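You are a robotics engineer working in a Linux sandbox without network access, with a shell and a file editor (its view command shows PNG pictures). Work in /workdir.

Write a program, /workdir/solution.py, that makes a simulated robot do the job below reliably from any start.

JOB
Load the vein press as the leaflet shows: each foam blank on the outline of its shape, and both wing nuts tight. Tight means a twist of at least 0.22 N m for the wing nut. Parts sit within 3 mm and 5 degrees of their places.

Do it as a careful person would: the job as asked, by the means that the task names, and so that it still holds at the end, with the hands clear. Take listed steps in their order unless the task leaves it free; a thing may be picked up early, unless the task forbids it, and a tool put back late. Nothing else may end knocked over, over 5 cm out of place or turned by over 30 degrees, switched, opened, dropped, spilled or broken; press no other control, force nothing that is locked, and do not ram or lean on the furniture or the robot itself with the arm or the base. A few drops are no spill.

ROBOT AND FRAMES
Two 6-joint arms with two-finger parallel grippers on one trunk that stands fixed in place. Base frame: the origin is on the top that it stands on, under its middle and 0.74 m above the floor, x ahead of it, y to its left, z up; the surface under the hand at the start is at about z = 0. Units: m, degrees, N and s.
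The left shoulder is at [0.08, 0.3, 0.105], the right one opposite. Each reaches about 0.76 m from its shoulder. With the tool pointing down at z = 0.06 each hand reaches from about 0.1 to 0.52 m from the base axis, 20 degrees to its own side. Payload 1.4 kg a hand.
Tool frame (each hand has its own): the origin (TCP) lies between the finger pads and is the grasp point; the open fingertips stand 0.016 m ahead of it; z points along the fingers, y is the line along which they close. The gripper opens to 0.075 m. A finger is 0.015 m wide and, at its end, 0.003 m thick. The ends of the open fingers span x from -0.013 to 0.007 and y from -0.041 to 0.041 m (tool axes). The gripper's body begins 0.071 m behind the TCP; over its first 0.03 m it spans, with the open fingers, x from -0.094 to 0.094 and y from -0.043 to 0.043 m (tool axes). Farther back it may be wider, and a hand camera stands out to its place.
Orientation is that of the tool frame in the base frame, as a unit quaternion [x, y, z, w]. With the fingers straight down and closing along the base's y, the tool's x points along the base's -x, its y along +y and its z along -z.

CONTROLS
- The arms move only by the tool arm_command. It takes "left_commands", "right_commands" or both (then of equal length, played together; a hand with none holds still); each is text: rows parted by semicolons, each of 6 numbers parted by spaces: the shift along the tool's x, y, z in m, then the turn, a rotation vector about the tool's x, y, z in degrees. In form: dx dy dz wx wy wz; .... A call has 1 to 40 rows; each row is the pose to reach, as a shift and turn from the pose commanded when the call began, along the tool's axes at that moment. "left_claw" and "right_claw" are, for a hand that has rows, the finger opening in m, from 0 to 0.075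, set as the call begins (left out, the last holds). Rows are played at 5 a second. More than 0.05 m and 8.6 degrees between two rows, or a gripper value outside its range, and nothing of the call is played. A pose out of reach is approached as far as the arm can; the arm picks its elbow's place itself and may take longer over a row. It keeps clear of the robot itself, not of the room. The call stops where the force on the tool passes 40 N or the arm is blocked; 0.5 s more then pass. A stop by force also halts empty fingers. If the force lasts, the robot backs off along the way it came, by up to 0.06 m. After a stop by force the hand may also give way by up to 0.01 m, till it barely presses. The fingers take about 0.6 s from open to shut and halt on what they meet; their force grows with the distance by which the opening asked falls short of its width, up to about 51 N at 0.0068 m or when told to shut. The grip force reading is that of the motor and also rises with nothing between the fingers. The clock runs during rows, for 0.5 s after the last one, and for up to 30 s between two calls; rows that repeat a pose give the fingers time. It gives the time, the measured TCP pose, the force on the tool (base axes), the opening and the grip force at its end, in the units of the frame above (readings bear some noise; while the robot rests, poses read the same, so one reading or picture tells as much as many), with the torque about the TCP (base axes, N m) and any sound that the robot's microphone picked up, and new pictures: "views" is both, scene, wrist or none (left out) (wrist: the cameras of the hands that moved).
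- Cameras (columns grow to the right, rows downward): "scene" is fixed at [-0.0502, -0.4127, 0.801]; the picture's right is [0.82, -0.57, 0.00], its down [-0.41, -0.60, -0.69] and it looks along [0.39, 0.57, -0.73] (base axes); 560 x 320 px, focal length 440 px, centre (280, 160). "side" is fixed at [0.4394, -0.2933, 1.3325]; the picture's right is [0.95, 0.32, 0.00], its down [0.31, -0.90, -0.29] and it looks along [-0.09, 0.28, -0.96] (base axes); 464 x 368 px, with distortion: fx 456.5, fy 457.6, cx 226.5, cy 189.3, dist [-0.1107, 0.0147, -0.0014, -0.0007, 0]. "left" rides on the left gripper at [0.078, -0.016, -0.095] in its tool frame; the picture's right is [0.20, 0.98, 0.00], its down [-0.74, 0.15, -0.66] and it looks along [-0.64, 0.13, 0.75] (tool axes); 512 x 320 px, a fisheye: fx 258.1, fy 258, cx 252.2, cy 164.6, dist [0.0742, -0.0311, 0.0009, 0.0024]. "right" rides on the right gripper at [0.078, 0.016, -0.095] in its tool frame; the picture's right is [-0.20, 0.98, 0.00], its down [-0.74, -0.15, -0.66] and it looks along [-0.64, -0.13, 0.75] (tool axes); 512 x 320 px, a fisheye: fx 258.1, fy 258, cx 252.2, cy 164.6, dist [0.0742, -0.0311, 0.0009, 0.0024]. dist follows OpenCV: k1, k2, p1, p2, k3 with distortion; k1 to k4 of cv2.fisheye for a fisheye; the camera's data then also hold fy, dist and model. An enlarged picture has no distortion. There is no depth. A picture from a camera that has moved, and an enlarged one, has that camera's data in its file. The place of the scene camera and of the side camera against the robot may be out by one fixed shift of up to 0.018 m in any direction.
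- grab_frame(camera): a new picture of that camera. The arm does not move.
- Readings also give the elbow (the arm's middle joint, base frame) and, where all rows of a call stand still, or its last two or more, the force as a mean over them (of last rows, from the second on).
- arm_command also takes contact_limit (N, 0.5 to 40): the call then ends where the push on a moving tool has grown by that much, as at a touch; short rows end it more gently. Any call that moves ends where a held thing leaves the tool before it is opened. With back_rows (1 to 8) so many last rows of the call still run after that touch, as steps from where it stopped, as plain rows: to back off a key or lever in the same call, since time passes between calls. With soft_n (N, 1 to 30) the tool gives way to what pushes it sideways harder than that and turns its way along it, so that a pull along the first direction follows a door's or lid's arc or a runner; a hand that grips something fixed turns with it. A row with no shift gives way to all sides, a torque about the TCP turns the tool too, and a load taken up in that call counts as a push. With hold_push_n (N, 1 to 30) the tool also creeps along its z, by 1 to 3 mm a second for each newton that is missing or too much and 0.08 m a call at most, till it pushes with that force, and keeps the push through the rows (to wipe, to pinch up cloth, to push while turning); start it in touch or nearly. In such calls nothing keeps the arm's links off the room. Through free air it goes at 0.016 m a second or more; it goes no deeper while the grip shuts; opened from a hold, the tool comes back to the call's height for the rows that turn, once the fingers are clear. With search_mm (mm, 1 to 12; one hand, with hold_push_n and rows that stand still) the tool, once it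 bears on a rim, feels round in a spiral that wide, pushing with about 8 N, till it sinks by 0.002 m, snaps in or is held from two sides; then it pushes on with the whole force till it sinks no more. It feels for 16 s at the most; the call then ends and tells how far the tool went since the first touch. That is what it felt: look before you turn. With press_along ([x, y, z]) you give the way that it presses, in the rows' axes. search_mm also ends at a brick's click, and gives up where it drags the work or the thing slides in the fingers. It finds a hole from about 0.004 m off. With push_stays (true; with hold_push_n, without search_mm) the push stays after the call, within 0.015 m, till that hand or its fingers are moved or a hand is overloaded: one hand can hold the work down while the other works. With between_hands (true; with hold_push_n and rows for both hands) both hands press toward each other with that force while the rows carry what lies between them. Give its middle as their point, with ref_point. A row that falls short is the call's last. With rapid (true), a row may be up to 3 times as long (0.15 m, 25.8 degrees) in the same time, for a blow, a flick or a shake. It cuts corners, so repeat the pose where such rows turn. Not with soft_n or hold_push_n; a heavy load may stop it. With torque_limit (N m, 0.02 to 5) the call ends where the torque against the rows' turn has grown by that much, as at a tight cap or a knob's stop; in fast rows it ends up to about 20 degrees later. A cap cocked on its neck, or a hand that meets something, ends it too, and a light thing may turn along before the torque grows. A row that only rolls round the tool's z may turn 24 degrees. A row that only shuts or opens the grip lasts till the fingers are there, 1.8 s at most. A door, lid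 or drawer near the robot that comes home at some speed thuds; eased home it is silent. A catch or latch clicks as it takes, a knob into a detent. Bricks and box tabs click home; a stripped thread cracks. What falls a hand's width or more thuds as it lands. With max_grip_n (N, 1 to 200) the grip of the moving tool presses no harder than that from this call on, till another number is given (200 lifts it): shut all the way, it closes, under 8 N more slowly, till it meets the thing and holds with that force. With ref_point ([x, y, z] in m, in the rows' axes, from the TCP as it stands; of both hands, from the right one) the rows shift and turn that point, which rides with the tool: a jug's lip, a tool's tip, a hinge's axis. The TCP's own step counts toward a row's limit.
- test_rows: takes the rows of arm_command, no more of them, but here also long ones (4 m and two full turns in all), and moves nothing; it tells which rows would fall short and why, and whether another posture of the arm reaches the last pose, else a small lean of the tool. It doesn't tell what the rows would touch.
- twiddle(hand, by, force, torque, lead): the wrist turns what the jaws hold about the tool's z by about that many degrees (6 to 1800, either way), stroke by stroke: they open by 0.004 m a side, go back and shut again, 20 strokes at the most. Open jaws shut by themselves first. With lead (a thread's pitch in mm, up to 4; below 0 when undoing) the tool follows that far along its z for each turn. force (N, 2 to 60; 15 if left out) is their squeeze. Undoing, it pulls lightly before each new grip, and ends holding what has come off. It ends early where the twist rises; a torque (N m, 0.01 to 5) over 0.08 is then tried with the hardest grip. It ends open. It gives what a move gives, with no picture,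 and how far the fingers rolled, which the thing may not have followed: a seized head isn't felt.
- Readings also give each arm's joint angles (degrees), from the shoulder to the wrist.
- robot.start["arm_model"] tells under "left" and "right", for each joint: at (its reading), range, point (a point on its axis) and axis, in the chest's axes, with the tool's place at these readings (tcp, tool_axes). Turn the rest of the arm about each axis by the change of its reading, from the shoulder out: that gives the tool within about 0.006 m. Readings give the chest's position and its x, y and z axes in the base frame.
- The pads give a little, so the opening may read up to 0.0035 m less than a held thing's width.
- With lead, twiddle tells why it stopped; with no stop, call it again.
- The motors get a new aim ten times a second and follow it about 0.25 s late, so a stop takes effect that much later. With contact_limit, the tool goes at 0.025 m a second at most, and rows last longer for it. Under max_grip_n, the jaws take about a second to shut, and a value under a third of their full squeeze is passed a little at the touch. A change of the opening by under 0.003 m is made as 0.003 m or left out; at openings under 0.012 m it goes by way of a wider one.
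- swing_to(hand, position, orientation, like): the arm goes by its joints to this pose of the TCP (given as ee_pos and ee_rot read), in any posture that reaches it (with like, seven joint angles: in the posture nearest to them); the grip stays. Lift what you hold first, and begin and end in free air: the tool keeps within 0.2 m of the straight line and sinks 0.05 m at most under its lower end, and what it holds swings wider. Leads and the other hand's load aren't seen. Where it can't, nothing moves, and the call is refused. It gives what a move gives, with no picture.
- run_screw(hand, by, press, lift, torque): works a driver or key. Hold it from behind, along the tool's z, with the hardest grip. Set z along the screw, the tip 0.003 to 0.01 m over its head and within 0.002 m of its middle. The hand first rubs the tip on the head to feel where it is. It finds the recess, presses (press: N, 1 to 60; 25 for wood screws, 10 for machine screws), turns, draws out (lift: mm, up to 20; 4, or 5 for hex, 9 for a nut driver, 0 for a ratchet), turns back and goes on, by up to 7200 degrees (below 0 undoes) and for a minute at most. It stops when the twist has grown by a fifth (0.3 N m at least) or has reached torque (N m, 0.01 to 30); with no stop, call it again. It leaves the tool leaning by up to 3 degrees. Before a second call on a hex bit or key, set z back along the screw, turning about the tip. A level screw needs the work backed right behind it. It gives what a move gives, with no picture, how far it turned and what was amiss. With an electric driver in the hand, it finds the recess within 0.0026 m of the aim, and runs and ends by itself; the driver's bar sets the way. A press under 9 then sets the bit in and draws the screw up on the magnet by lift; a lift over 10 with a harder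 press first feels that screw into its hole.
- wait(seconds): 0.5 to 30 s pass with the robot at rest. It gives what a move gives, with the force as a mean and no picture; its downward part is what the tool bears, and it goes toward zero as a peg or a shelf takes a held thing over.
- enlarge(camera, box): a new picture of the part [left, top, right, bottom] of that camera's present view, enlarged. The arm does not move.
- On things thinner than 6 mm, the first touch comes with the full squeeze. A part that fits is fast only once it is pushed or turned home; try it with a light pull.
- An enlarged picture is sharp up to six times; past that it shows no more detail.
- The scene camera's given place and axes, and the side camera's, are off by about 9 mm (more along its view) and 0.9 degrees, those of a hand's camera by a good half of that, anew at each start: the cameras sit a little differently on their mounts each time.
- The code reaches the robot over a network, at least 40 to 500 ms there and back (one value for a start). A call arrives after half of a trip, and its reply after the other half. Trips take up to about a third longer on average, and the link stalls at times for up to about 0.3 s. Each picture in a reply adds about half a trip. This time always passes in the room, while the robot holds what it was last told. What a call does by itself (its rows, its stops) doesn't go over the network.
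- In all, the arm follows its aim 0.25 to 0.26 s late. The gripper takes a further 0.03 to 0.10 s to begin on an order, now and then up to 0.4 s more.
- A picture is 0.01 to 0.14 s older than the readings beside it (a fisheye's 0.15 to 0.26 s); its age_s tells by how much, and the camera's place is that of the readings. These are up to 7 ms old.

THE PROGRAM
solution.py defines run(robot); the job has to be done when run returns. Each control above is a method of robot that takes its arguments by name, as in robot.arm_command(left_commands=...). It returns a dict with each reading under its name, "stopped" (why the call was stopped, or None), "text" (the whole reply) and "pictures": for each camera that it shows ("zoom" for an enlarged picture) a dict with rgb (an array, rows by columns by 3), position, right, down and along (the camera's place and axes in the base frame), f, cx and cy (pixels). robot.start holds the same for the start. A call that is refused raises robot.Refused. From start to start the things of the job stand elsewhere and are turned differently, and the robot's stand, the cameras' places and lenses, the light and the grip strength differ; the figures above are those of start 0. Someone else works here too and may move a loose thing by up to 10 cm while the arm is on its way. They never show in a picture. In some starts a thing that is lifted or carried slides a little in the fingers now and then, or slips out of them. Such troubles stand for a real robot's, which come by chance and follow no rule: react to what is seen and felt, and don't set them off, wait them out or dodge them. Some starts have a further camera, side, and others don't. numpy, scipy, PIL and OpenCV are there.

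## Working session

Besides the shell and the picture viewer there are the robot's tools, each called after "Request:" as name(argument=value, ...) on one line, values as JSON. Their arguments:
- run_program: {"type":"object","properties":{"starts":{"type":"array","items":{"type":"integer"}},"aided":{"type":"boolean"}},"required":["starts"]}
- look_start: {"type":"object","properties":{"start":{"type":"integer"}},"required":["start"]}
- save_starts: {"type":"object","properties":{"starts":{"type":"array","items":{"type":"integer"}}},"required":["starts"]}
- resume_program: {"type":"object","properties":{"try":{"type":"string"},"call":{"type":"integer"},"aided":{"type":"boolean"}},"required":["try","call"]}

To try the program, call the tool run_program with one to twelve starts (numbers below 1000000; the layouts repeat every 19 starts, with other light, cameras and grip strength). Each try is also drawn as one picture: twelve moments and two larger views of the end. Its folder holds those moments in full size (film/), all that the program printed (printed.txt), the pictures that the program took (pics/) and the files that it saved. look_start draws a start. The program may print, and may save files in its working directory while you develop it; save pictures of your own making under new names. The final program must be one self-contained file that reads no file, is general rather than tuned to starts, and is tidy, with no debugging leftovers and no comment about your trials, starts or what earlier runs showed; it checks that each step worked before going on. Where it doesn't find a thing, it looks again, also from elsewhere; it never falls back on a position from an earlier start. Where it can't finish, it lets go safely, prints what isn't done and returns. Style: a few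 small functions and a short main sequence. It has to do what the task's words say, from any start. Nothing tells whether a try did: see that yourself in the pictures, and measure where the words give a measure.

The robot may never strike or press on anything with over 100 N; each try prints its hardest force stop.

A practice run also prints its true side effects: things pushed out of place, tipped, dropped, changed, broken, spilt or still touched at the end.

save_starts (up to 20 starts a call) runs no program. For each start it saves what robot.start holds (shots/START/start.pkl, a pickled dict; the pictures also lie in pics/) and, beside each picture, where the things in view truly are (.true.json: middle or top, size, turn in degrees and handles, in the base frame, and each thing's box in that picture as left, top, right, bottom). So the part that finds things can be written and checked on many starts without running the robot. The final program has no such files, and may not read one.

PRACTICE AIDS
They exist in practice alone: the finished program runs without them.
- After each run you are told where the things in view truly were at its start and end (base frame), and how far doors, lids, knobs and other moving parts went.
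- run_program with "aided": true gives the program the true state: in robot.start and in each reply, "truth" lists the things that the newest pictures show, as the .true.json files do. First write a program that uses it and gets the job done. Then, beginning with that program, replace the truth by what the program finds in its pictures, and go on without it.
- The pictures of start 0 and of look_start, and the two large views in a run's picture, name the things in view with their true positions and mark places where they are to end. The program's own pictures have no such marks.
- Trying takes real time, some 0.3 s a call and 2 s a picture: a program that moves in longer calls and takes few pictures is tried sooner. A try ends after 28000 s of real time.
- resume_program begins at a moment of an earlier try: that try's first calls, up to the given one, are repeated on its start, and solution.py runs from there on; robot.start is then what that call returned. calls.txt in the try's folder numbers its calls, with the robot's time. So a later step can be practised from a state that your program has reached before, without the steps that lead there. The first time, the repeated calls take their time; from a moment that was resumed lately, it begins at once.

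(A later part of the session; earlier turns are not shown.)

```bash
cd /workdir; cat src/c_see.py src/d_belief.py src/e_chain.py src/f_arm.py
```

```text
# ---------------------------------------------------------------- pictures

class Picture:
    """A hand camera's picture, fisheye or enlarged; points are given in the camera's own axes."""

    def __init__(self, data, tan=None):
        self.rgb = np.asarray(data["rgb"], np.float32)
        self.size = np.array(self.rgb.shape[1::-1])
        self.f = np.array([data["f"], data.get("fy", data["f"])])
        self.centre = np.array([data["cx"], data["cy"]]) - 0.5
        self.bend = np.r_[data["dist"][3::-1], 1.0] if data.get("model") == "fisheye" else None
        self.tan = self.board_colour(tan)

    def board_colour(self, known):
        """The board's colour, by which all others are judged."""
        logs = np.log(self.rgb.reshape(-1, 3)[::7] + 4)
        red, yellow = logs[:, 0] - logs[:, 1], logs[:, 1] - logs[:, 2]
        tan = (red > 0.03) & (red < 0.35) & (yellow > 0.2) & (yellow < 0.6) & (logs[:, 1] > 4.2)
        if tan.mean() > 0.08:
            return np.median(logs[tan], 0)
        return np.log([190, 160, 112]) if known is None else known

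    def project(self, points):
        if self.bend is None:
            return points[:, :2] / np.maximum(points[:, 2:], 1e-4) * self.f + self.centre
        angle = np.arctan2(norm(points[:, :2], axis=1), points[:, 2])
        radius = angle * np.polyval(self.bend, np.minimum(angle ** 2, 2))
        return unit(points[:, :2]) * radius[:, None] * self.f + self.centre

    def rays(self, pixels):
        flat = (pixels - self.centre) / self.f
        if self.bend is None:
            return np.c_[flat, np.ones(len(flat))]
        radius = angle = norm(flat, axis=1)
        for _ in range(4):
            angle = radius / np.polyval(self.bend, angle ** 2)
        return np.c_[unit(flat) * np.sin(angle)[:, None], np.cos(angle)]

    def shows(self, points, border=3):
        pixels = self.project(points)
        return (points[:, 2] > 0.02) & (pixels > border).all(1) & (pixels < self.size - 1 - border).all(1)

    def at(self, pixels):
        return cv2.remap(self.rgb, pixels.astype(np.float32), None, cv2.INTER_LINEAR, borderMode=cv2.BORDER_REPLICATE)

    def likeness(self, rgb, colour):
        """From 0 to 1: how well the samples lie within the colour's ranges."""
        red, green, blue = np.moveaxis(np.log(rgb + 4) - self.tan, -1, 0)
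        inside = [np.minimum(value - low, high - value) / soft for value, (low, high), soft in
                  zip((red - green, green - blue, (red + green + blue) / 3), colour, (0.05, 0.07, 0.25))]
        return np.clip(0.5 + np.min(inside, 0), 0, 1)


def visible_edges(picture, shape, T, others):
    """The shape's edge points that the camera sees, and which of them lie on its outline."""
    eye = inv(T)[:3, 3]
    edges = shape.edges
    front = np.einsum("nkj,nj->nk", edges[:, 2:], eye - edges[:, 0]) > 0
    bend = np.einsum("nj,nj->n", edges[:, 2], edges[:, 3])
    outline = front[:, 0] != front[:, 1]
    keep = outline | front.all(1) & ((bend < 0.8) | (bend == 1))
    keep[keep] = picture.shows(carry(T, edges[keep, 0]))
    keep[keep] = ~shape.hides(eye, edges[keep, 0], -0.1 * MM)
    for other, place, grow in others:
        into = inv(place) @ T
        points = edges[keep, 0] + unit(eye - edges[keep, 0]) * 2 * MM
        keep[keep] = ~other.hides(carry(into, eye), carry(into, points), grow)
    return edges[keep], outline[keep]


def edge_slopes(picture, edges, T):
    """For edge points: pixels, outward normals, lengths in pixels, and how a twist of the thing moves them outward."""
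    points = carry(T, edges[:, 0])
    pixels = picture.project(points)
    flow = np.stack([picture.project(points + step) - pixels for step in T[:3, :3].T * 1e-5], 2) / 1e-5
    along = np.einsum("nij,nj->ni", flow, edges[:, 1])
    normals = unit(along[:, ::-1] * [1, -1])
    slopes = np.einsum("ni,nij->nj", normals, flow)
    side = np.where(np.einsum("nj,nkj->n", slopes, edges[:, 2:]) < 0, -1, 1)[:, None]
    return pixels, normals * side, norm(along, axis=1), np.c_[np.cross(edges[:, 0], slopes), slopes] * side


def seek_edges(picture, pixels, normals, outline, colour, reach):
    """How far along its normal each edge shows in the picture, and how well it suits the colour."""
    step = max(0.75, reach / 8)
    offsets = np.arange(-11, 12) * step
    grid = pixels[:, None] + normals[:, None] * offsets[:, None]
    across = normals[:, None, ::-1] * [1, -1]
    rgb = (picture.at(grid) + picture.at(grid + across) + picture.at(grid - across)) / 3
    contrast = norm(rgb[:, 2:] - rgb[:, :-2], axis=2)
    like = picture.likeness(rgb, colour)
    inner, outer = np.maximum(like[:, :-6], like[:, 1:-5]), like[:, 6:]
    suits = np.where(outline[:, None], inner * (1 - 0.8 * outer), np.maximum(inner, outer))
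    before, here, after = contrast[:, 1:-3], contrast[:, 2:-2], contrast[:, 3:-1]
    merit = ((here >= before) & (here > after) & (here > 9)) * np.sqrt(here) * (0.15 + suits)
    merit = merit * np.exp(-(offsets[3:-3] / reach) ** 2)
    best = np.arange(len(pixels)), merit.argmax(1)
    peak = 0.5 * (before - after)[best] / np.minimum((before - 2 * here + after)[best], -1e-6)
    return offsets[3:-3][best[1]] + peak * step, np.where(merit[best] > 0, 0.15 + suits[best], 0)


def fit_shape(picture, shape, colour, T, spread, others=()):
    """Moves the shape from the pose T, with that covariance, onto the picture's edges.

    Gives the pose, the picture's information about a further twist (matrix and vector),
    and the share of the outline that was found; None if too little is in view.
    """
    start, stiffness, reach = T, inv(spread), None
    for step in range(12):
        if step % 3 == 0:
            edges, outline = visible_edges(picture, shape, T, others)
        if outline.sum() < 8:
            return None
        pixels, normals, lengths, slopes = edge_slopes(picture, edges, T)
        scale = np.median(norm(slopes[:, 3:], axis=1))
        if reach is None:
            reach = min(2.5 * np.sqrt(np.einsum("ni,ij,nj->n", slopes, spread, slopes).max()),
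                        min(0.02, 0.6 * shape.radius) * scale)
        noise = math.hypot(0.35, 0.12 * MM * scale)
        reach = max(reach, 5 * noise)
        gaps, suits = seek_edges(picture, pixels, normals, outline, colour, reach)
        share = lengths / lengths.sum() * min(lengths.sum() / 8, 25) * np.where(outline, 1, 0.5)
        away, twist = twist_of(inv(start) @ T), np.zeros(6)
        for width in (reach, reach / 2, max(reach / 4, 1.5 * noise)):
            weights = share * np.minimum(2 * suits, 1) / (1 + ((gaps - slopes @ twist) / width) ** 2) ** 2 / noise ** 2
            matrix, vector = slopes.T * weights @ slopes, slopes.T @ (weights * gaps)
            twist = np.linalg.solve(matrix + stiffness, vector - stiffness @ away)
        T = T @ pose(twist)
        if reach == 5 * noise and np.abs(slopes @ twist).max() < 0.5 * noise:
            break
        reach *= 0.65
    found = (np.abs(gaps - slopes @ twist) < 2.5 * noise) * np.minimum(2.5 * suits, 1)
    return T, matrix, vector - matrix @ twist, np.average(found[outline], weights=lengths[outline])


# ---------------------------------------------------------------- what is known, and how well

class Belief:
    """A Kalman filter over the poses of the things and the errors of the arms and their cameras."""

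    SIZE = 160

    def __init__(self):
        self.spread = np.zeros((self.SIZE, self.SIZE))
        self.members, self.used = [], 0

    def enrol(self, member, count):
        self.members.append(member)
        self.used += count
        return slice(self.used - count, self.used)

    def forget(self, slot, spread):
        self.spread[slot, :] = self.spread[:, slot] = 0
        self.spread[slot, slot] = spread

    def between(self, frame, thing):
        """The thing's pose in the frame, and how the unknowns twist it."""
        T = thing.T
        return inv(frame.T) @ T, adjoint(inv(T)) @ (thing.jacobian() - frame.jacobian())

    def absorb(self, camera, thing, seen, matrix, vector):
        moved = np.zeros(self.SIZE)
        for _ in range(3):
            T, J = self.between(camera, thing)
            gain = self.spread @ J.T @ inv(np.eye(6) + matrix @ J @ self.spread @ J.T)
            step = gain @ (vector - matrix @ (twist_of(inv(seen) @ T) - J @ moved)) - moved
            for member in self.members:
                member.correct(step[member.slot])
            moved += step
        self.spread -= gain @ matrix @ J @ self.spread
        self.spread = (self.spread + self.spread.T) / 2


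class Thing:
    """Something with a pose of its own, in the room or in the frame of a parent that carries it."""

    def __init__(self, belief, name, shape=None, colour=None):
        self.belief, self.name, self.shape, self.colour = belief, name, shape, colour
        self.slot = belief.enrol(self, 6)
        self.parent, self.local, self.last, self.keyed = None, None, None, 0.0

    @property
    def T(self):
        return self.local if self.parent is None else self.parent.T @ self.local

    def put(self, T, degrees, mm, parent=None):
        """Takes the thing to be at T, give or take so much about and along the room's axes."""
        self.parent, self.local = parent, T if parent is None else inv(parent.T) @ T
        self.belief.forget(self.slot, self.doubt(degrees, mm))

    def doubt(self, degrees, mm):
        axes = np.kron(np.eye(2), self.T[:3, :3])
        return axes.T * np.r_[np.broadcast_to(degrees, 3) * DEG, np.broadcast_to(mm, 3) * MM] ** 2 @ axes

    def loosen(self, degrees, mm):
        self.belief.spread[self.slot, self.slot] += self.doubt(degrees, mm)

    def jacobian(self):
        J = np.zeros((6, Belief.SIZE)) if self.parent is None else self.parent.jacobian()
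        J[:, self.slot] = adjoint(self.T)
        return J

    def correct(self, step):
        if self.local is not None and step.any():
            self.local = self.local @ pose(step)


# ---------------------------------------------------------------- the arms

class Chain:
    """The joints of one arm: a turn, three parallel bends, a side bend and a roll."""

    def __init__(self, start, hand):
        model, joints = start["arm_model"][hand], [0, 1, 3, 4, 5, 6]
        lift = np.array([0, 0, start["chest position"][2]])
        at, self.range = np.radians(model["at"])[joints], np.radians(model["range"])[joints]
        points, axes = np.array(model["point"])[joints] + lift, np.array(model["axis"])[joints]
        wrist = points[4] + axes[4] * (axes[4] @ (points[5] - points[4]))
        self.side = 1 if hand == "left" else -1
        self.foot = np.r_[points[0, :2], points[1, 2]]
        self.links = norm(np.diff([self.foot, *points[1:4], wrist], axis=0), axis=1)
        self.crook = math.acos((points[3, 2] - points[2, 2]) / self.links[2]) - at[1] - at[2]
        self.hand = shift(*np.array(model["tool_axes"]) @ (model["tcp"] + lift - wrist))

    def frames(self, q):
        """The frames of the six joints, and the tool's."""
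        steps = (shift(*self.foot) @ turn("z", -self.side * q[0]),
                 shift(x=self.links[0]) @ turn("y", q[1]),
                 shift(z=self.links[1]) @ turn("y", q[2] + self.crook),
                 shift(z=self.links[2]) @ turn("y", q[3] - self.crook),
                 shift(z=self.links[3]) @ turn("x", self.side * (math.pi / 2 - q[4])),
                 turn("z", -self.side * q[5]), self.hand)
        return list(itertools.accumulate(steps, np.matmul))

    def tool(self, q):
        return self.frames(q)[-1]

    def twists(self, q):
        """How each joint moves the tool: turn and shift at the base's origin."""
        frames = np.array(self.frames(q)[:6])
        axes = frames[range(6), :3, [2, 1, 1, 1, 0, 2]] * np.array([-self.side, 1, 1, 1, -self.side, -self.side])[:, None]
        return np.c_[axes, np.cross(frames[:, :3, 3], axes)].T

    def solve(self, T):
        """The joint angles for a tool pose, or None if it is too far."""
        x, y, z = T[:3, 3] - T[:3, :3] @ self.hand[:3, 3] - self.foot
        heading = math.atan2(y, x)
        R = turn("z", -heading) @ T
        pitch = (math.atan2(R[0, 2], R[2, 2]) + 1) % (2 * math.pi) - 1
        offset, upper, fore, wrist = self.links
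        out, up = math.hypot(x, y) - offset - wrist * math.sin(pitch), z - wrist * math.cos(pitch)
        cosine = (out ** 2 + up ** 2 - upper ** 2 - fore ** 2) / (2 * upper * fore)
        if abs(cosine) > 1:
            return None
        elbow = math.acos(cosine)
        shoulder = math.atan2(out, up) - math.atan2(fore * math.sin(elbow), upper + fore * cosine)
        R = turn("y", -pitch) @ R
        return np.array([-self.side * heading, shoulder, elbow - self.crook, pitch - shoulder - elbow + self.crook,
                         math.pi / 2 - self.side * math.atan2(-R[1, 2], R[2, 2]),
                         -self.side * math.atan2(-R[0, 1], R[0, 0])])

    def leeway(self, q):
        return min((q - self.range[:, 0]).min(), (self.range[:, 1] - q).min())


class Trouble(Exception):
    """A step did not go as it should."""


class Arm:
    """One arm. Its joints read some degrees off; the belief holds a steady and a passing part of that."""

    PASSING = np.array([0.25, 0.2, 0.2, 0.3, 0.25, 0.25]) * DEG
    SHAKE = np.outer(np.r_[np.linspace(1.4, 0.42, 10) * (-1) ** np.arange(10), 0], [0.5, 1, -1, 1, 1, 1]) * DEG

    def __init__(self, robot, belief, hand):
        self.robot, self.belief, self.hand = robot, belief, hand
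        self.chain, self.slot = Chain(robot.start, hand), belief.enrol(self, 12)
        belief.forget(self.slot, np.diag(np.r_[[2.5 * DEG] * 6, self.PASSING] ** 2))
        self.errors, self.sag, self.q, self.adrift = np.zeros(12), np.zeros(6), None, True
        self.camera = Thing(belief, "camera")
        self.fingers = [Thing(belief, "finger", shape, BLACK) for shape in FINGERS]
        self.read(robot.start)
        shot = robot.start["pictures"][hand]
        self.aim, self.wide = self.q, Picture(shot)
        mount = shift(*shot["position"])
        mount[:3, :3] = Rotation.from_matrix(np.array([shot["right"], shot["down"], shot["along"]]).T).as_matrix()
        self.camera.put(mount, 0, 0, self)
        belief.forget(self.camera.slot, np.diag(np.r_[[0.3 * DEG] * 3, 3 * MM, 3 * MM, 7 * MM] ** 2))

    @property
    def offsets(self):
        return self.errors[:6] + self.errors[6:]

    @property
    def T(self):
        return self.chain.tool(self.q + self.offsets)

    def jacobian(self):
        J = np.zeros((6, Belief.SIZE))
        J[:, self.slot] = np.tile(self.chain.twists(self.q + self.offsets), 2)
        return J

    def correct(self, step):
        self.errors += step

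    def read(self, reply):
        self.reply = reply
        T = pose(np.r_[Rotation.from_quat(reply[self.hand + "_ee_rot"]).as_rotvec(), reply[self.hand + "_ee_pos"]])
        before, self.q = self.q, self.chain.solve(T)
        if self.q is None:
            self.q = np.radians(reply[self.hand + "_joint angles"])[[0, 1, 3, 4, 5, 6]]
        if before is not None:
            passing, kept = slice(self.slot.start + 6, self.slot.stop), math.exp(-norm(self.q - before) / (80 * DEG))
            self.errors[6:] *= kept
            self.belief.spread[passing] *= kept
            self.belief.spread[:, passing] *= kept
            self.belief.spread[passing, passing] += np.diag(self.PASSING ** 2 * (1 - kept ** 2))
        self.opening = reply[self.hand + "_grip_width"]
        for side, thing in zip((1, -1), self.fingers):
            thing.put(self.T @ shift(y=side * self.opening / 2), 0.02, 0.05, self)
        return reply

    def hand_shapes(self):
        return [(f.shape, f.T) for f in self.fingers] + [(PALM, self.T)]

    def joints_for(self, T, leeway=3 * DEG):
        """The true joint angles for a tool pose, if the arm can be told to take them."""
        q = self.chain.solve(T)
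        return q if q is not None and self.chain.leeway(q - self.offsets) > leeway else None

    def play(self, aims, claw=None, **options):
        """Commands these joint angles in turn. Raises Trouble if the arm is stopped on the way."""
        if claw is not None:
            options[self.hand + "_claw"] = float(claw)
        for first in range(0, len(aims), 40):
            origin, batch = inv(self.chain.tool(self.aim)), aims[first:first + 40]
            twists = [twist_of(origin @ self.chain.tool(q)) for q in batch]
            rows = ";".join(" ".join(f"{value:.6f}" for value in np.r_[t[3:], t[:3] / DEG]) for t in twists)
            reply = self.read(self.robot.arm_command(**{self.hand + "_commands": rows}, **options))
            self.aim = batch[-1]
            if reply["stopped"] or any("out of reach" in key for key in reply):
                self.aim, self.adrift = self.q + self.sag, True
                raise Trouble(reply["stopped"] or "out of reach")
        return reply

    def aim_for(self, q):
        return np.clip(q - self.offsets + self.sag, *(self.chain.range + [1.6 * DEG, -1.6 * DEG]).T)

    def between(self, first, last, stride=35 * MM):
        """Even steps from one set of joint angles to another, short enough for rows."""
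        tools = [self.chain.tool(q) for q in np.linspace(first, last, 9)]
        steps = np.array([twist_of(inv(a) @ b) for a, b in zip(tools, tools[1:])])
        count = 8 * max(norm(steps[:, 3:], axis=1).max() / stride, norm(steps[:, :3], axis=1).max() / (7.5 * DEG))
        return list(np.linspace(first, last, int(count) + 2)[1:])

    def route(self, corners, stride=35 * MM, pause=0):
        """The aims that lead through these true joint angles."""
        aims = [self.aim]
        for q in corners:
            aims += self.between(aims[-1], self.aim_for(q), stride)
            aims += aims[-1:] * pause
        return aims[1:]

    def line(self, T, stride=10 * MM):
        """The aims that lead the tool straight to the pose T."""
        start = self.chain.tool(self.aim + self.offsets - self.sag)
        twist = twist_of(inv(start) @ T)
        count = int(max(norm(twist[3:]) / stride, norm(twist[:3]) / (7 * DEG))) + 1
        corners = [self.chain.solve(start @ pose(twist * (i + 1) / count)) for i in range(count)]
        if any(q is None for q in corners):
            raise Trouble("out of reach")
        return self.route(corners)

    def slide(self, T, stride=10 * MM, shake=1.0, **options):
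        """Goes straight to T and works off the joints' friction there by a fading shake."""
        aims = self.line(T, stride)
        return self.play(aims + (list(aims[-1] + shake * self.SHAKE) if shake else []), **options)

    def settle(self, T, within=0.7 * MM, **options):
        """Comes to rest at T in free air, learning how far the joints hang back."""
        for _ in range(4):
            self.slide(T, **options)
            self.sag += np.clip(0.7 * (self.aim - self.q - self.sag), -0.6 * DEG, 0.6 * DEG)
            if norm(self.T[:3, 3] - T[:3, 3]) < within:
                break

    def swing(self, q):
        """Goes by the robot's own planning, which also makes the command known again."""
        self.aim = self.aim_for(q)
        T = self.chain.tool(self.aim)
        self.read(self.robot.swing_to(hand=self.hand, position=T[:3, 3].tolist(),
                                      orientation=Rotation.from_matrix(T[:3, :3]).as_quat().tolist()))
        self.adrift = False

    def grip(self, opening, force=200):
        self.play([self.aim] * 7, claw=opening, max_grip_n=force)

    def shoot(self, point=None, radius=None):
        """A picture from the hand's camera, enlarged round a point in the room if one is given."""
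        if point is None:
            self.wide = picture = Picture(self.robot.grab_frame(camera=self.hand)["pictures"][self.hand], self.wide.tan)
            return picture
        local = carry(inv(self.camera.T), [point])
        half = np.clip(radius / norm(local) * self.wide.f[0], 45, 150)
        middle = np.clip(self.wide.project(local)[0], 20, self.wide.size - 20)
        extent = np.minimum(half, np.minimum(middle, self.wide.size - middle))
        box_ = np.r_[middle - extent, middle + extent].round().astype(int).tolist()
        picture = Picture(self.robot.enlarge(camera=self.hand, box=box_)["pictures"]["zoom"])
        picture.tan = self.wide.tan
        return picture
```

```bash
cd /workdir; cat src/g_scene.py src/h_move.py
```

```text
# ---------------------------------------------------------------- finding and following the parts

def stencil(shape, T, cell):
    """The shape's footprint in the pose T as a kernel: positive within, negative round it."""
    reach = int(shape.radius / cell) + 6
    x, y = np.mgrid[-reach:reach + 1, -reach:reach + 1] * cell
    level = min(carry(T, shape.corners)[:, 2].max() / 2, 8.5 * MM)
    gap = shape.distance(carry(inv(T), np.c_[x.ravel(), y.ravel(), np.full(x.size, level)])).reshape(x.shape) / cell
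    within, around = gap < 0, (gap > 1) & (gap < 4)
    return np.float32(within / within.sum() - around / around.sum()) / 2


def mismatch(T, spread, seen, matrix, vector):
    """Chi squared of a picture's evidence against what was believed."""
    pull = vector + matrix @ twist_of(inv(T) @ seen)
    return pull @ (np.linalg.pinv(matrix, 1e-10) - inv(inv(spread) + matrix)) @ pull


class Scene:
    """The board and the parts on it, as the hands' cameras show them."""

    def __init__(self, robot):
        self.belief = belief = Belief()
        self.arms = [Arm(robot, belief, hand) for hand in ("left", "right")]
        self.dice = np.random.default_rng(0)
        self.board = Thing(belief, "board", BOARD, TAN)
        self.base = Thing(belief, "press base", BASE, SLATE)
        self.teal, self.blue = Thing(belief, "teal mould", MOULD, TEAL), Thing(belief, "blue mould", MOULD, BLUE)
        self.cream = Thing(belief, "cream mould", PALE_MOULD, CREAM)
        self.leaf, self.petal = Thing(belief, "leaf blank", LEAF, GREEN), Thing(belief, "petal blank", PETAL, RED)
        self.bar = Thing(belief, "clamp bar", BAR, SILVER)
        self.washers = [Thing(belief, "washer", WASHER, BLACK) for _ in POSTS]
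        self.nuts = [Thing(belief, "wing nut", NUT, GOLD) for _ in POSTS]
        self.parts = [self.base, self.teal, self.blue, self.cream, self.bar, self.leaf, self.petal,
                      *self.washers, *self.nuts]

    def known(self):
        return [part for part in self.parts if part.local is not None]

    def on_board(self, points, beyond=0.0):
        return (np.abs(carry(inv(self.board.T), points)[..., :2]) < BOARD.corners.max(0)[:2] + beyond).all(-1)

    def ahead(self):
        """A frame on the board's far edge whose x points away from the robot, to where the leaflet stands."""
        across = self.board.T @ turn("z", -math.copysign(90 * DEG, self.board.T[0, 1]) + math.pi)
        return across @ shift(x=BOARD.corners[:, 1].max())

    def hiders(self, arm, thing):
        camera = inv(arm.camera.T)
        hand = [] if thing in arm.fingers else arm.hand_shapes()
        return [(shape, camera @ T, 1.2 * MM) for shape, T in hand] + [
            (part.shape, camera @ part.T, 0.3 * MM) for part in self.known()
            if part is not thing and thing not in arm.fingers and not self.twins(part, thing)]

    def twins(self, one, other):
        """Whether the two are loose parts that look alike."""
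        return one.colour is other.colour and one.parent is not self.base

    def level(self, points, but=None):
        """The height of what lies under the points: the table, the board, a blank's stand or the press."""
        layers = [(BOARD, self.board.T, BOARD_TOP), (STANDS, self.ahead(), STAND_TOP)]
        if self.base.local is not None and but is not self.base:
            layers += [(BASE, self.base.T, self.base.T[2, 3] + 12 * MM)] + [
                (part.shape, part.T, part.T[2, 3] + 14 * MM) for part in self.known()
                if part.parent is self.base and part.shape in SLABS and part is not but]
        heights = np.zeros(len(points))
        for shape, T, top in layers:
            within = shape.distance(carry(inv(T), np.c_[points[:, :2], np.full(len(points), top - 2 * MM)])) < 0
            heights[within] = np.maximum(heights[within], top)
        return heights

    def lay(self, thing, T):
        """Takes a loose part to rest near the pose T: flat on what is under it, unless it lies across an edge."""
        rest = UPRIGHT if thing.shape is not NUT or T[2, 2] > 0.7 else LYING if T[2, 2] > -0.7 else UPSIDE_DOWN
        middle = carry(T, thing.shape.middle)
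        around = carry(T, thing.shape.corners) - middle
        core, whole = self.level(middle + 0.15 * around, thing), self.level(middle + around, thing)
        if core.min() < whole.max():
            return thing.put(T, (6, 6, 30), (100, 100, 5))
        if rest is LYING and T[2, 1] < 0:
            T = T @ turn("z", math.pi)
        roll = turn("z", math.atan2(T[2, 0], T[2, 1])) if rest is LYING else np.eye(4)
        flat = T @ inv(rest @ roll)
        flat = shift(*flat[:2, 3], core.min()) @ turn("z", math.atan2(flat[1, 0], flat[0, 0]))
        thing.put(flat @ rest @ roll, (0.15, 0.15, 30), (100, 100, 0.3))
        if rest is LYING:
            self.belief.spread[thing.slot, thing.slot] += np.diag(np.r_[2 * DEG, 0, 12 * DEG, 0, 0.5 * MM, 0] ** 2)

    def track(self, arm, picture, thing, guess=None, enough=0.6):
        """Corrects the belief by the thing's edges in the picture. Gives how well they fit, None if out of sight."""
        T, J = self.belief.between(arm.camera, thing)
        spread = J @ self.belief.spread @ J.T + 1e-12 * np.eye(6)
        widest = np.diag([3 * DEG] * 3 + [8 * MM] * 3) ** 2
        wider = inv(inv(3 * spread + np.diag([0.3 * DEG] * 3 + [0.6 * MM] * 3) ** 2) + inv(widest))
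        fit = fit_shape(picture, thing.shape, thing.colour, T if guess is None else guess, wider, self.hiders(arm, thing))
        if fit is None:
            return None
        if self.holes(arm, picture, thing, fit[0]) < 0:
            return 0.0
        if fit[3] > enough:
            if mismatch(T, spread, *fit[:3]) > 40:
                self.belief.spread[thing.slot, thing.slot] += np.diag(twist_of(inv(T) @ fit[0]) ** 2)
            self.belief.absorb(arm.camera, thing, *fit[:3])
            if thing.shape in KEYED and thing.parent is None:
                self.orient(arm, picture, thing)
        return fit[3]

    def mark(self, arm, picture, thing, T, x, y):
        """How much a spot on a slab's top differs from what lies round it; None if it is out of sight."""
        points = carry(T, prism(np.r_[ring(1.5, 4, x, y), ring(7.5, 12, x, y)], 12.5 if thing is self.base else 14.5) * MM)
        if not picture.shows(points).all() or any(shape.hides(inv(place)[:3, 3], carry(inv(place), points), grow).any()
                                                  for shape, place, grow in self.hiders(arm, thing)):
            return None
        rgb = picture.at(picture.project(points)[None])[0]
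        return norm(np.log(rgb[:4].mean(0) + 4) - np.log(np.median(rgb[4:], 0) + 4))

    def holes(self, arm, picture, thing, T):
        """For a loose slab at T from the camera: how many of its post holes show, or -1 if one is missing."""
        if thing.shape not in SLABS or thing.parent is self.base:
            return 1
        marks = [mark for mark in (self.mark(arm, picture, thing, T, x, 0) for x in POSTS) if mark is not None]
        return len(marks) if min(marks, default=1) > 0.15 else -1

    def orient(self, arm, picture, thing):
        """Turns a mould or the base end for end if its key shows at the other end."""
        marks = [self.mark(arm, picture, thing, inv(arm.camera.T) @ thing.T, *sign * np.array(KEY)) for sign in (1, -1)]
        here, there = [0.3 if mark is None else min(mark, 0.6) for mark in marks]
        thing.keyed += here - there
        if thing.keyed < 0:
            signs = np.array([-1, -1, 1] * 2)
            self.belief.spread[thing.slot] *= signs[:, None]
            self.belief.spread[:, thing.slot] *= signs
            thing.local, thing.keyed = thing.local @ turn("z", math.pi), -thing.keyed

    def colour_map(self, shots, thing, points):
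        """For points in the room: up to 1 where the pictures show the thing's colour, -1 where not, 0 where unseen."""
        total, count = np.zeros((2, len(points)), np.float32)
        for arm, reply, picture in shots:
            arm.read(reply)
            local = carry(inv(arm.camera.T), points)
            seen = picture.shows(local) & (norm(local, axis=1) < 2.2 * arm.camera.T[2, 3])
            for shape, T in arm.hand_shapes():
                seen[seen] = ~shape.hides(carry(inv(T), arm.camera.T[:3, 3]), carry(inv(T), points[seen]), 2 * MM)
            rgb = picture.at(picture.project(local).reshape(200, -1, 2)).reshape(-1, 3)
            total += seen * (2 * picture.likeness(rgb, thing.colour) - 1)
            count += seen
        return total / np.maximum(count, 1)

    def candidates(self, shots, thing, most=3):
        """Poses at which the thing's footprint suits the colours on the table, the best first."""
        cell = max(1.5 * MM, thing.shape.radius / 25)
        x, y = np.meshgrid(np.arange(0.05, 0.62, cell), np.arange(200 * int(1.3 / cell / 200 + 1)) * cell - 0.55,
                           indexing="ij")
        points = np.c_[x.ravel(), y.ravel(), np.zeros(x.size)]
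        if thing is not self.board:
            points[:, 2] = BOARD_TOP if thing.shape.radius > 0.08 else self.level(points, thing)
        colours = self.colour_map(shots, thing, points + [0, 0, min(thing.shape.corners[:, 2].max(), 12 * MM)])
        if thing is not self.board:
            colours *= self.on_board(points, 0.17) & (carry(inv(self.ahead()), points)[:, 0] < 0.015)
        colours, scores, poses = colours.reshape(x.shape), [], []
        for rest in (LYING, UPRIGHT) if thing.shape is NUT else (UPRIGHT,):
            for angle in np.arange(0, 360, 360 if thing.shape is WASHER else 20 if thing.shape is NUT else 8) * DEG:
                poses.append(turn("z", angle) @ rest)
                scores.append(cv2.filter2D(colours, -1, stencil(thing.shape, poses[-1], cell),
                                           borderType=cv2.BORDER_CONSTANT).ravel())
        best, free, found = np.argmax(scores, 0), np.max(scores, 0), []
        for twin in self.known():
            if twin is not thing and twin.colour is thing.colour:
                free[norm(points[:, :2] - carry(twin.T, twin.shape.middle)[:2], axis=1) < 0.015] = 0
        while free.max() > 0.35 and len(found) < most:
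            at = free.argmax()
            found.append(shift(*points[at]) @ poses[best[at]])
            free[norm((points - points[at])[:, :2], axis=1) < thing.shape.radius] = 0
        return found

    def spot(self, shot, thing):
        """Searches a picture for a loose part. Tells whether it is there."""
        arm, _, picture = shot
        fits, camera = [], inv(arm.camera.T)
        for T in self.candidates([shot], thing):
            yaws = range(0, 360, 45) if thing.shape is NUT else (0, 180) if thing.shape in BLANKS else (0,)
            for yaw in yaws:
                middle = shift(*carry(T, thing.shape.middle))
                guess = camera @ middle @ turn("z", yaw * DEG) @ inv(middle) @ T
                spread = np.diag([3 * DEG, 3 * DEG, 6 * DEG] + [6 * MM] * 3) ** 2
                fit = fit_shape(picture, thing.shape, thing.colour, guess, spread, self.hiders(arm, thing))
                if fit and self.holes(arm, picture, thing, fit[0]) > 0:
                    fits.append((fit[3] * self.share_seen(arm, picture, thing, fit[0]), fit[0]))
        quality, seen = max(fits, key=lambda fit: fit[0], default=(0, None))
        if quality < 0.6:
            return False
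        if thing.local is not None and thing.shape in (BASE, *SLABS):
            T, J = self.belief.between(arm.camera, thing)
            seen = seen @ turn("z", math.pi * (seen[:3, 0] @ T[:3, 0] < 0))
            off = twist_of(inv(T) @ seen)
            if off @ inv(J @ self.belief.spread @ J.T + np.diag([2 * DEG] * 3 + [3 * MM] * 3) ** 2) @ off < 16:
                return (self.track(arm, picture, thing, seen) or 0) > 0.6
        self.lay(thing, arm.camera.T @ seen)
        thing.keyed = 0
        if (self.track(arm, picture, thing, seen) or 0) <= 0.6:
            thing.local = None
        return thing.local is not None

    def share_seen(self, arm, picture, thing, T):
        """How much of the thing's outline the picture shows, with the thing at T from the camera."""
        eye, edges = inv(T)[:3, 3], thing.shape.edges
        front = np.einsum("nkj,nj->nk", edges[:, 2:], eye - edges[:, 0]) > 0
        whole = edges[front[:, 0] != front[:, 1]]
        whole = whole[~thing.shape.hides(eye, whole[:, 0], -0.1 * MM)]
        shown, outline = visible_edges(picture, thing.shape, T, self.hiders(arm, thing))
        return norm(shown[outline, 1], axis=1).sum() / norm(whole[:, 1], axis=1).sum()

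    def take_stock(self, shots):
        """Finds the board and the parts in pictures from afar, and with them the arms' errors."""
        for parts in ([self.base], [self.board, *self.parts[1:]]):
            boards = self.candidates(shots, self.board, 1)
            if not boards:
                raise Trouble("the board is not in sight")
            self.board.put(boards[0], (0.1, 0.1, 4), (20, 20, 0.3))
            for part, shot in itertools.product(parts, shots):
                self.review(shot, [part])

    def review(self, shot, parts):
        arm, reply, picture = shot
        arm.read(reply)
        for part in parts:
            if part is self.board or part.local is not None and self.unsure(arm, part) < 10 * MM:
                self.track(arm, picture, part)
            else:
                self.spot(shot, part)

    def unsure(self, arm, thing):
        J = self.belief.between(arm.camera, thing)[1][3:]
        return math.sqrt(np.trace(J @ self.belief.spread @ J.T))


# ---------------------------------------------------------------- getting about

def gap(one, T, other, place):
    """How far two shapes are apart, at the least."""
    T = inv(place) @ T
    apart = other.distance(carry(T, [one.middle]))[0] - one.radius
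    if apart > 30 * MM:
        return apart
    return min(other.distance(carry(T, one.cloud)).min(), one.distance(carry(inv(T), other.cloud)).min())


def clear(shapes, T, obstacles, margin):
    return all(gap(shape, T @ at, *obstacle) > margin for shape, at in shapes for obstacle in obstacles)


def hand(opening):
    return [(FINGERS[0], shift(y=opening / 2)), (FINGERS[1], shift(y=-opening / 2)), (PALM, UPRIGHT), (WRIST, UPRIGHT)]


def ground(scene):
    """What the fingertips may touch: the table, the board and what has been put on the posts."""
    return [(TABLE, UPRIGHT), (BOARD, scene.board.T), (BASE, scene.base.T)] + [
        (part.shape, part.T) for part in scene.known() if part.parent is scene.base]


def clutter(scene, but=None):
    """What has to be given a berth."""
    return [(MAST, UPRIGHT), (BACKDROP, scene.ahead()), (STANDS, scene.ahead())] + [
        (part.shape, part.T) for part in scene.known() if part.parent is None and part not in (but, scene.base)]


def obstacles(scene):
    if scene.base.local is None:
        return [(MAST, UPRIGHT), (UNSEEN, UPRIGHT)]
    return ground(scene) + clutter(scene)


def load(scene, arm):
    return [(part.shape, part.local) for part in scene.known() if part.parent is arm]


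def parked(arm):
    side = arm.chain.side
    return arm.chain.solve(shift(0.26, side * 0.38, 0.2) @ turn("z", side * 25 * DEG) @ DOWN @ turn("y", -25 * DEG))


def drive(scene, arm, goal, opening=None):
    """Takes the arm to these joint angles, over the top of whatever is in the way."""
    if arm.adrift:
        arm.swing(arm.q + arm.offsets)
    here, others = arm.q + arm.offsets, obstacles(scene)
    shapes = hand(max(arm.opening, opening or 0)) + load(scene, arm)
    ends = [arm.chain.tool(q)[:3, 3] for q in (here, goal)]

    def passable(corners):
        for first, last in zip([here] + corners, corners):
            for q in arm.between(first, last, 25 * MM):
                T = arm.chain.tool(q)
                margin = min(25 * MM, 4 * MM + 0.25 * norm(ends - T[:3, 3], axis=1).min())
                if arm.chain.leeway(q - arm.offsets) < 1.5 * DEG or not clear(shapes, T, others, margin):
                    return False
        return True

    lifts = [np.array([0, -0.7, -0.5, 0.3, 0, 0]) * degrees * DEG for degrees in (8, 16, 26, 40)]
    ways = [[goal]] + [[here + lift, goal + lift, goal] for lift in lifts] + [
        [here + lift, parked(arm), goal + lift, goal] for lift in lifts]
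    way = next(filter(passable, ways), None)
    if way is None:
        raise Trouble("no free way for the %s arm" % arm.hand)
    aims = arm.route(way, 45 * MM)
    arm.play(aims + aims[-1:] * 2, claw=opening)


def travel(scene, arm, T, opening=None):
    """Takes the tool to the pose T, with the other arm out of the way."""
    goal = arm.joints_for(T, 2 * DEG)
    if goal is None:
        raise Trouble("out of reach")
    for other in scene.arms:
        if other is not arm:
            park(scene, other)
    drive(scene, arm, goal, opening)


def park(scene, arm):
    if norm(arm.q + arm.offsets - parked(arm)) > 15 * DEG:
        drive(scene, arm, parked(arm))


def vantage(scene, arm, point, distance):
    """A tool pose from which the camera looks steeply down on the point, or None."""
    mount, others, options = inv(arm.camera.local), obstacles(scene), []
    for yaw, pitch, roll in scene.dice.uniform((-180, -35, -35), (180, 35, 35), (1000, 3)) * DEG:
        sight = shift(*point) @ turn("z", yaw) @ DOWN @ turn("x", pitch) @ turn("y", roll)
        T = sight @ shift(z=-distance * scene.dice.uniform(0.9, 1.1)) @ turn("x", -19 * DEG) @ mount
        if arm.joints_for(T, 7 * DEG) is not None and T[1, 3] * arm.chain.side > -0.12:
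            options.append((math.hypot(pitch, roll) + scene.dice.uniform(0, 15 * DEG), T))
    options.sort(key=lambda option: option[0])
    return next((T for _, T in options if clear(hand(0.075) + load(scene, arm), T, others, 30 * MM)), None)


def glance(scene, arm, point, distance, opening=None):
    """Takes a wide picture of the point from a good place. Gives it as a shot, or None if there is no such place."""
    T = vantage(scene, arm, point, distance)
    if T is None:
        return None
    travel(scene, arm, T, opening)
    return arm, arm.reply, arm.shoot()


def measure_fingers(scene, arm):
    """Finds how the camera sits on the hand, from the fingers at two openings."""
    for opening in (0.075, 0.045):
        arm.grip(opening)
        picture = arm.shoot(carry(arm.T, [0, 0, 0]), 0.055)
        for thing in arm.fingers:
            scene.track(arm, picture, thing)


def survey(scene):
    """Looks the table over with both hands."""
    shots = []
    for arm in scene.arms:
        arm.swing(parked(arm))
    for arm, ys in zip(scene.arms[::-1], ((-0.25, -0.13, -0.01, 0.11), (0.0, 0.11, 0.22, 0.33, 0.44))):
        for count, y in enumerate(ys):
            shots.append(glance(scene, arm, (0.29 + 0.08 * (count % 2), y, 0), 0.35, 0.0))
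            if count == 1:
                measure_fingers(scene, arm)
    replies = [arm.reply for arm in scene.arms]
    scene.take_stock([shot for shot in shots if shot])
    for arm, reply in zip(scene.arms, replies):
        arm.read(reply)


def find(scene, part, near=None):
    """Looks for a part from one place after another, beginning where it was last seen."""
    places = carry(scene.ahead(), [(x, y, 0) for x in (-0.07, -0.3) for y in (0, 0.15, -0.15, 0.3, -0.3)])
    for point in ([] if near is None else [near, near]) + 2 * list(places):
        if part.local is not None:
            return
        arms = scene.arms if point[1] > -0.03 else scene.arms[::-1]
        shot = next(filter(None, (glance(scene, arm, point, 0.32, 0.0) for arm in arms if not load(scene, arm))), None)
        if shot:
            scene.review(shot, [other for other in scene.parts if other is part or other.local is None])
    if part.local is None:
        raise Trouble("the %s is not to be found" % part.name)


def look(scene, arm, thing, wide=True):
    """Measures the thing anew from where the hand is. Tells whether it was there."""
    fits = [scene.track(arm, arm.shoot(), thing)] if wide else []
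    long = thing.shape.radius > 0.08
    for x in POSTS if long else (0,):
        point = carry(thing.T, [x * MM, 0, (70 * MM if thing is scene.base else thing.shape.middle[2])])
        if arm.wide.shows(carry(inv(arm.camera.T), [point]), -40)[0]:
            fits.append(scene.track(arm, arm.shoot(point, 0.045 if long else thing.shape.radius + 8 * MM), thing))
    fits = [fit for fit in fits if fit is not None]
    return bool(fits) and min(fits) > 0.3 and max(fits) > 0.6
```

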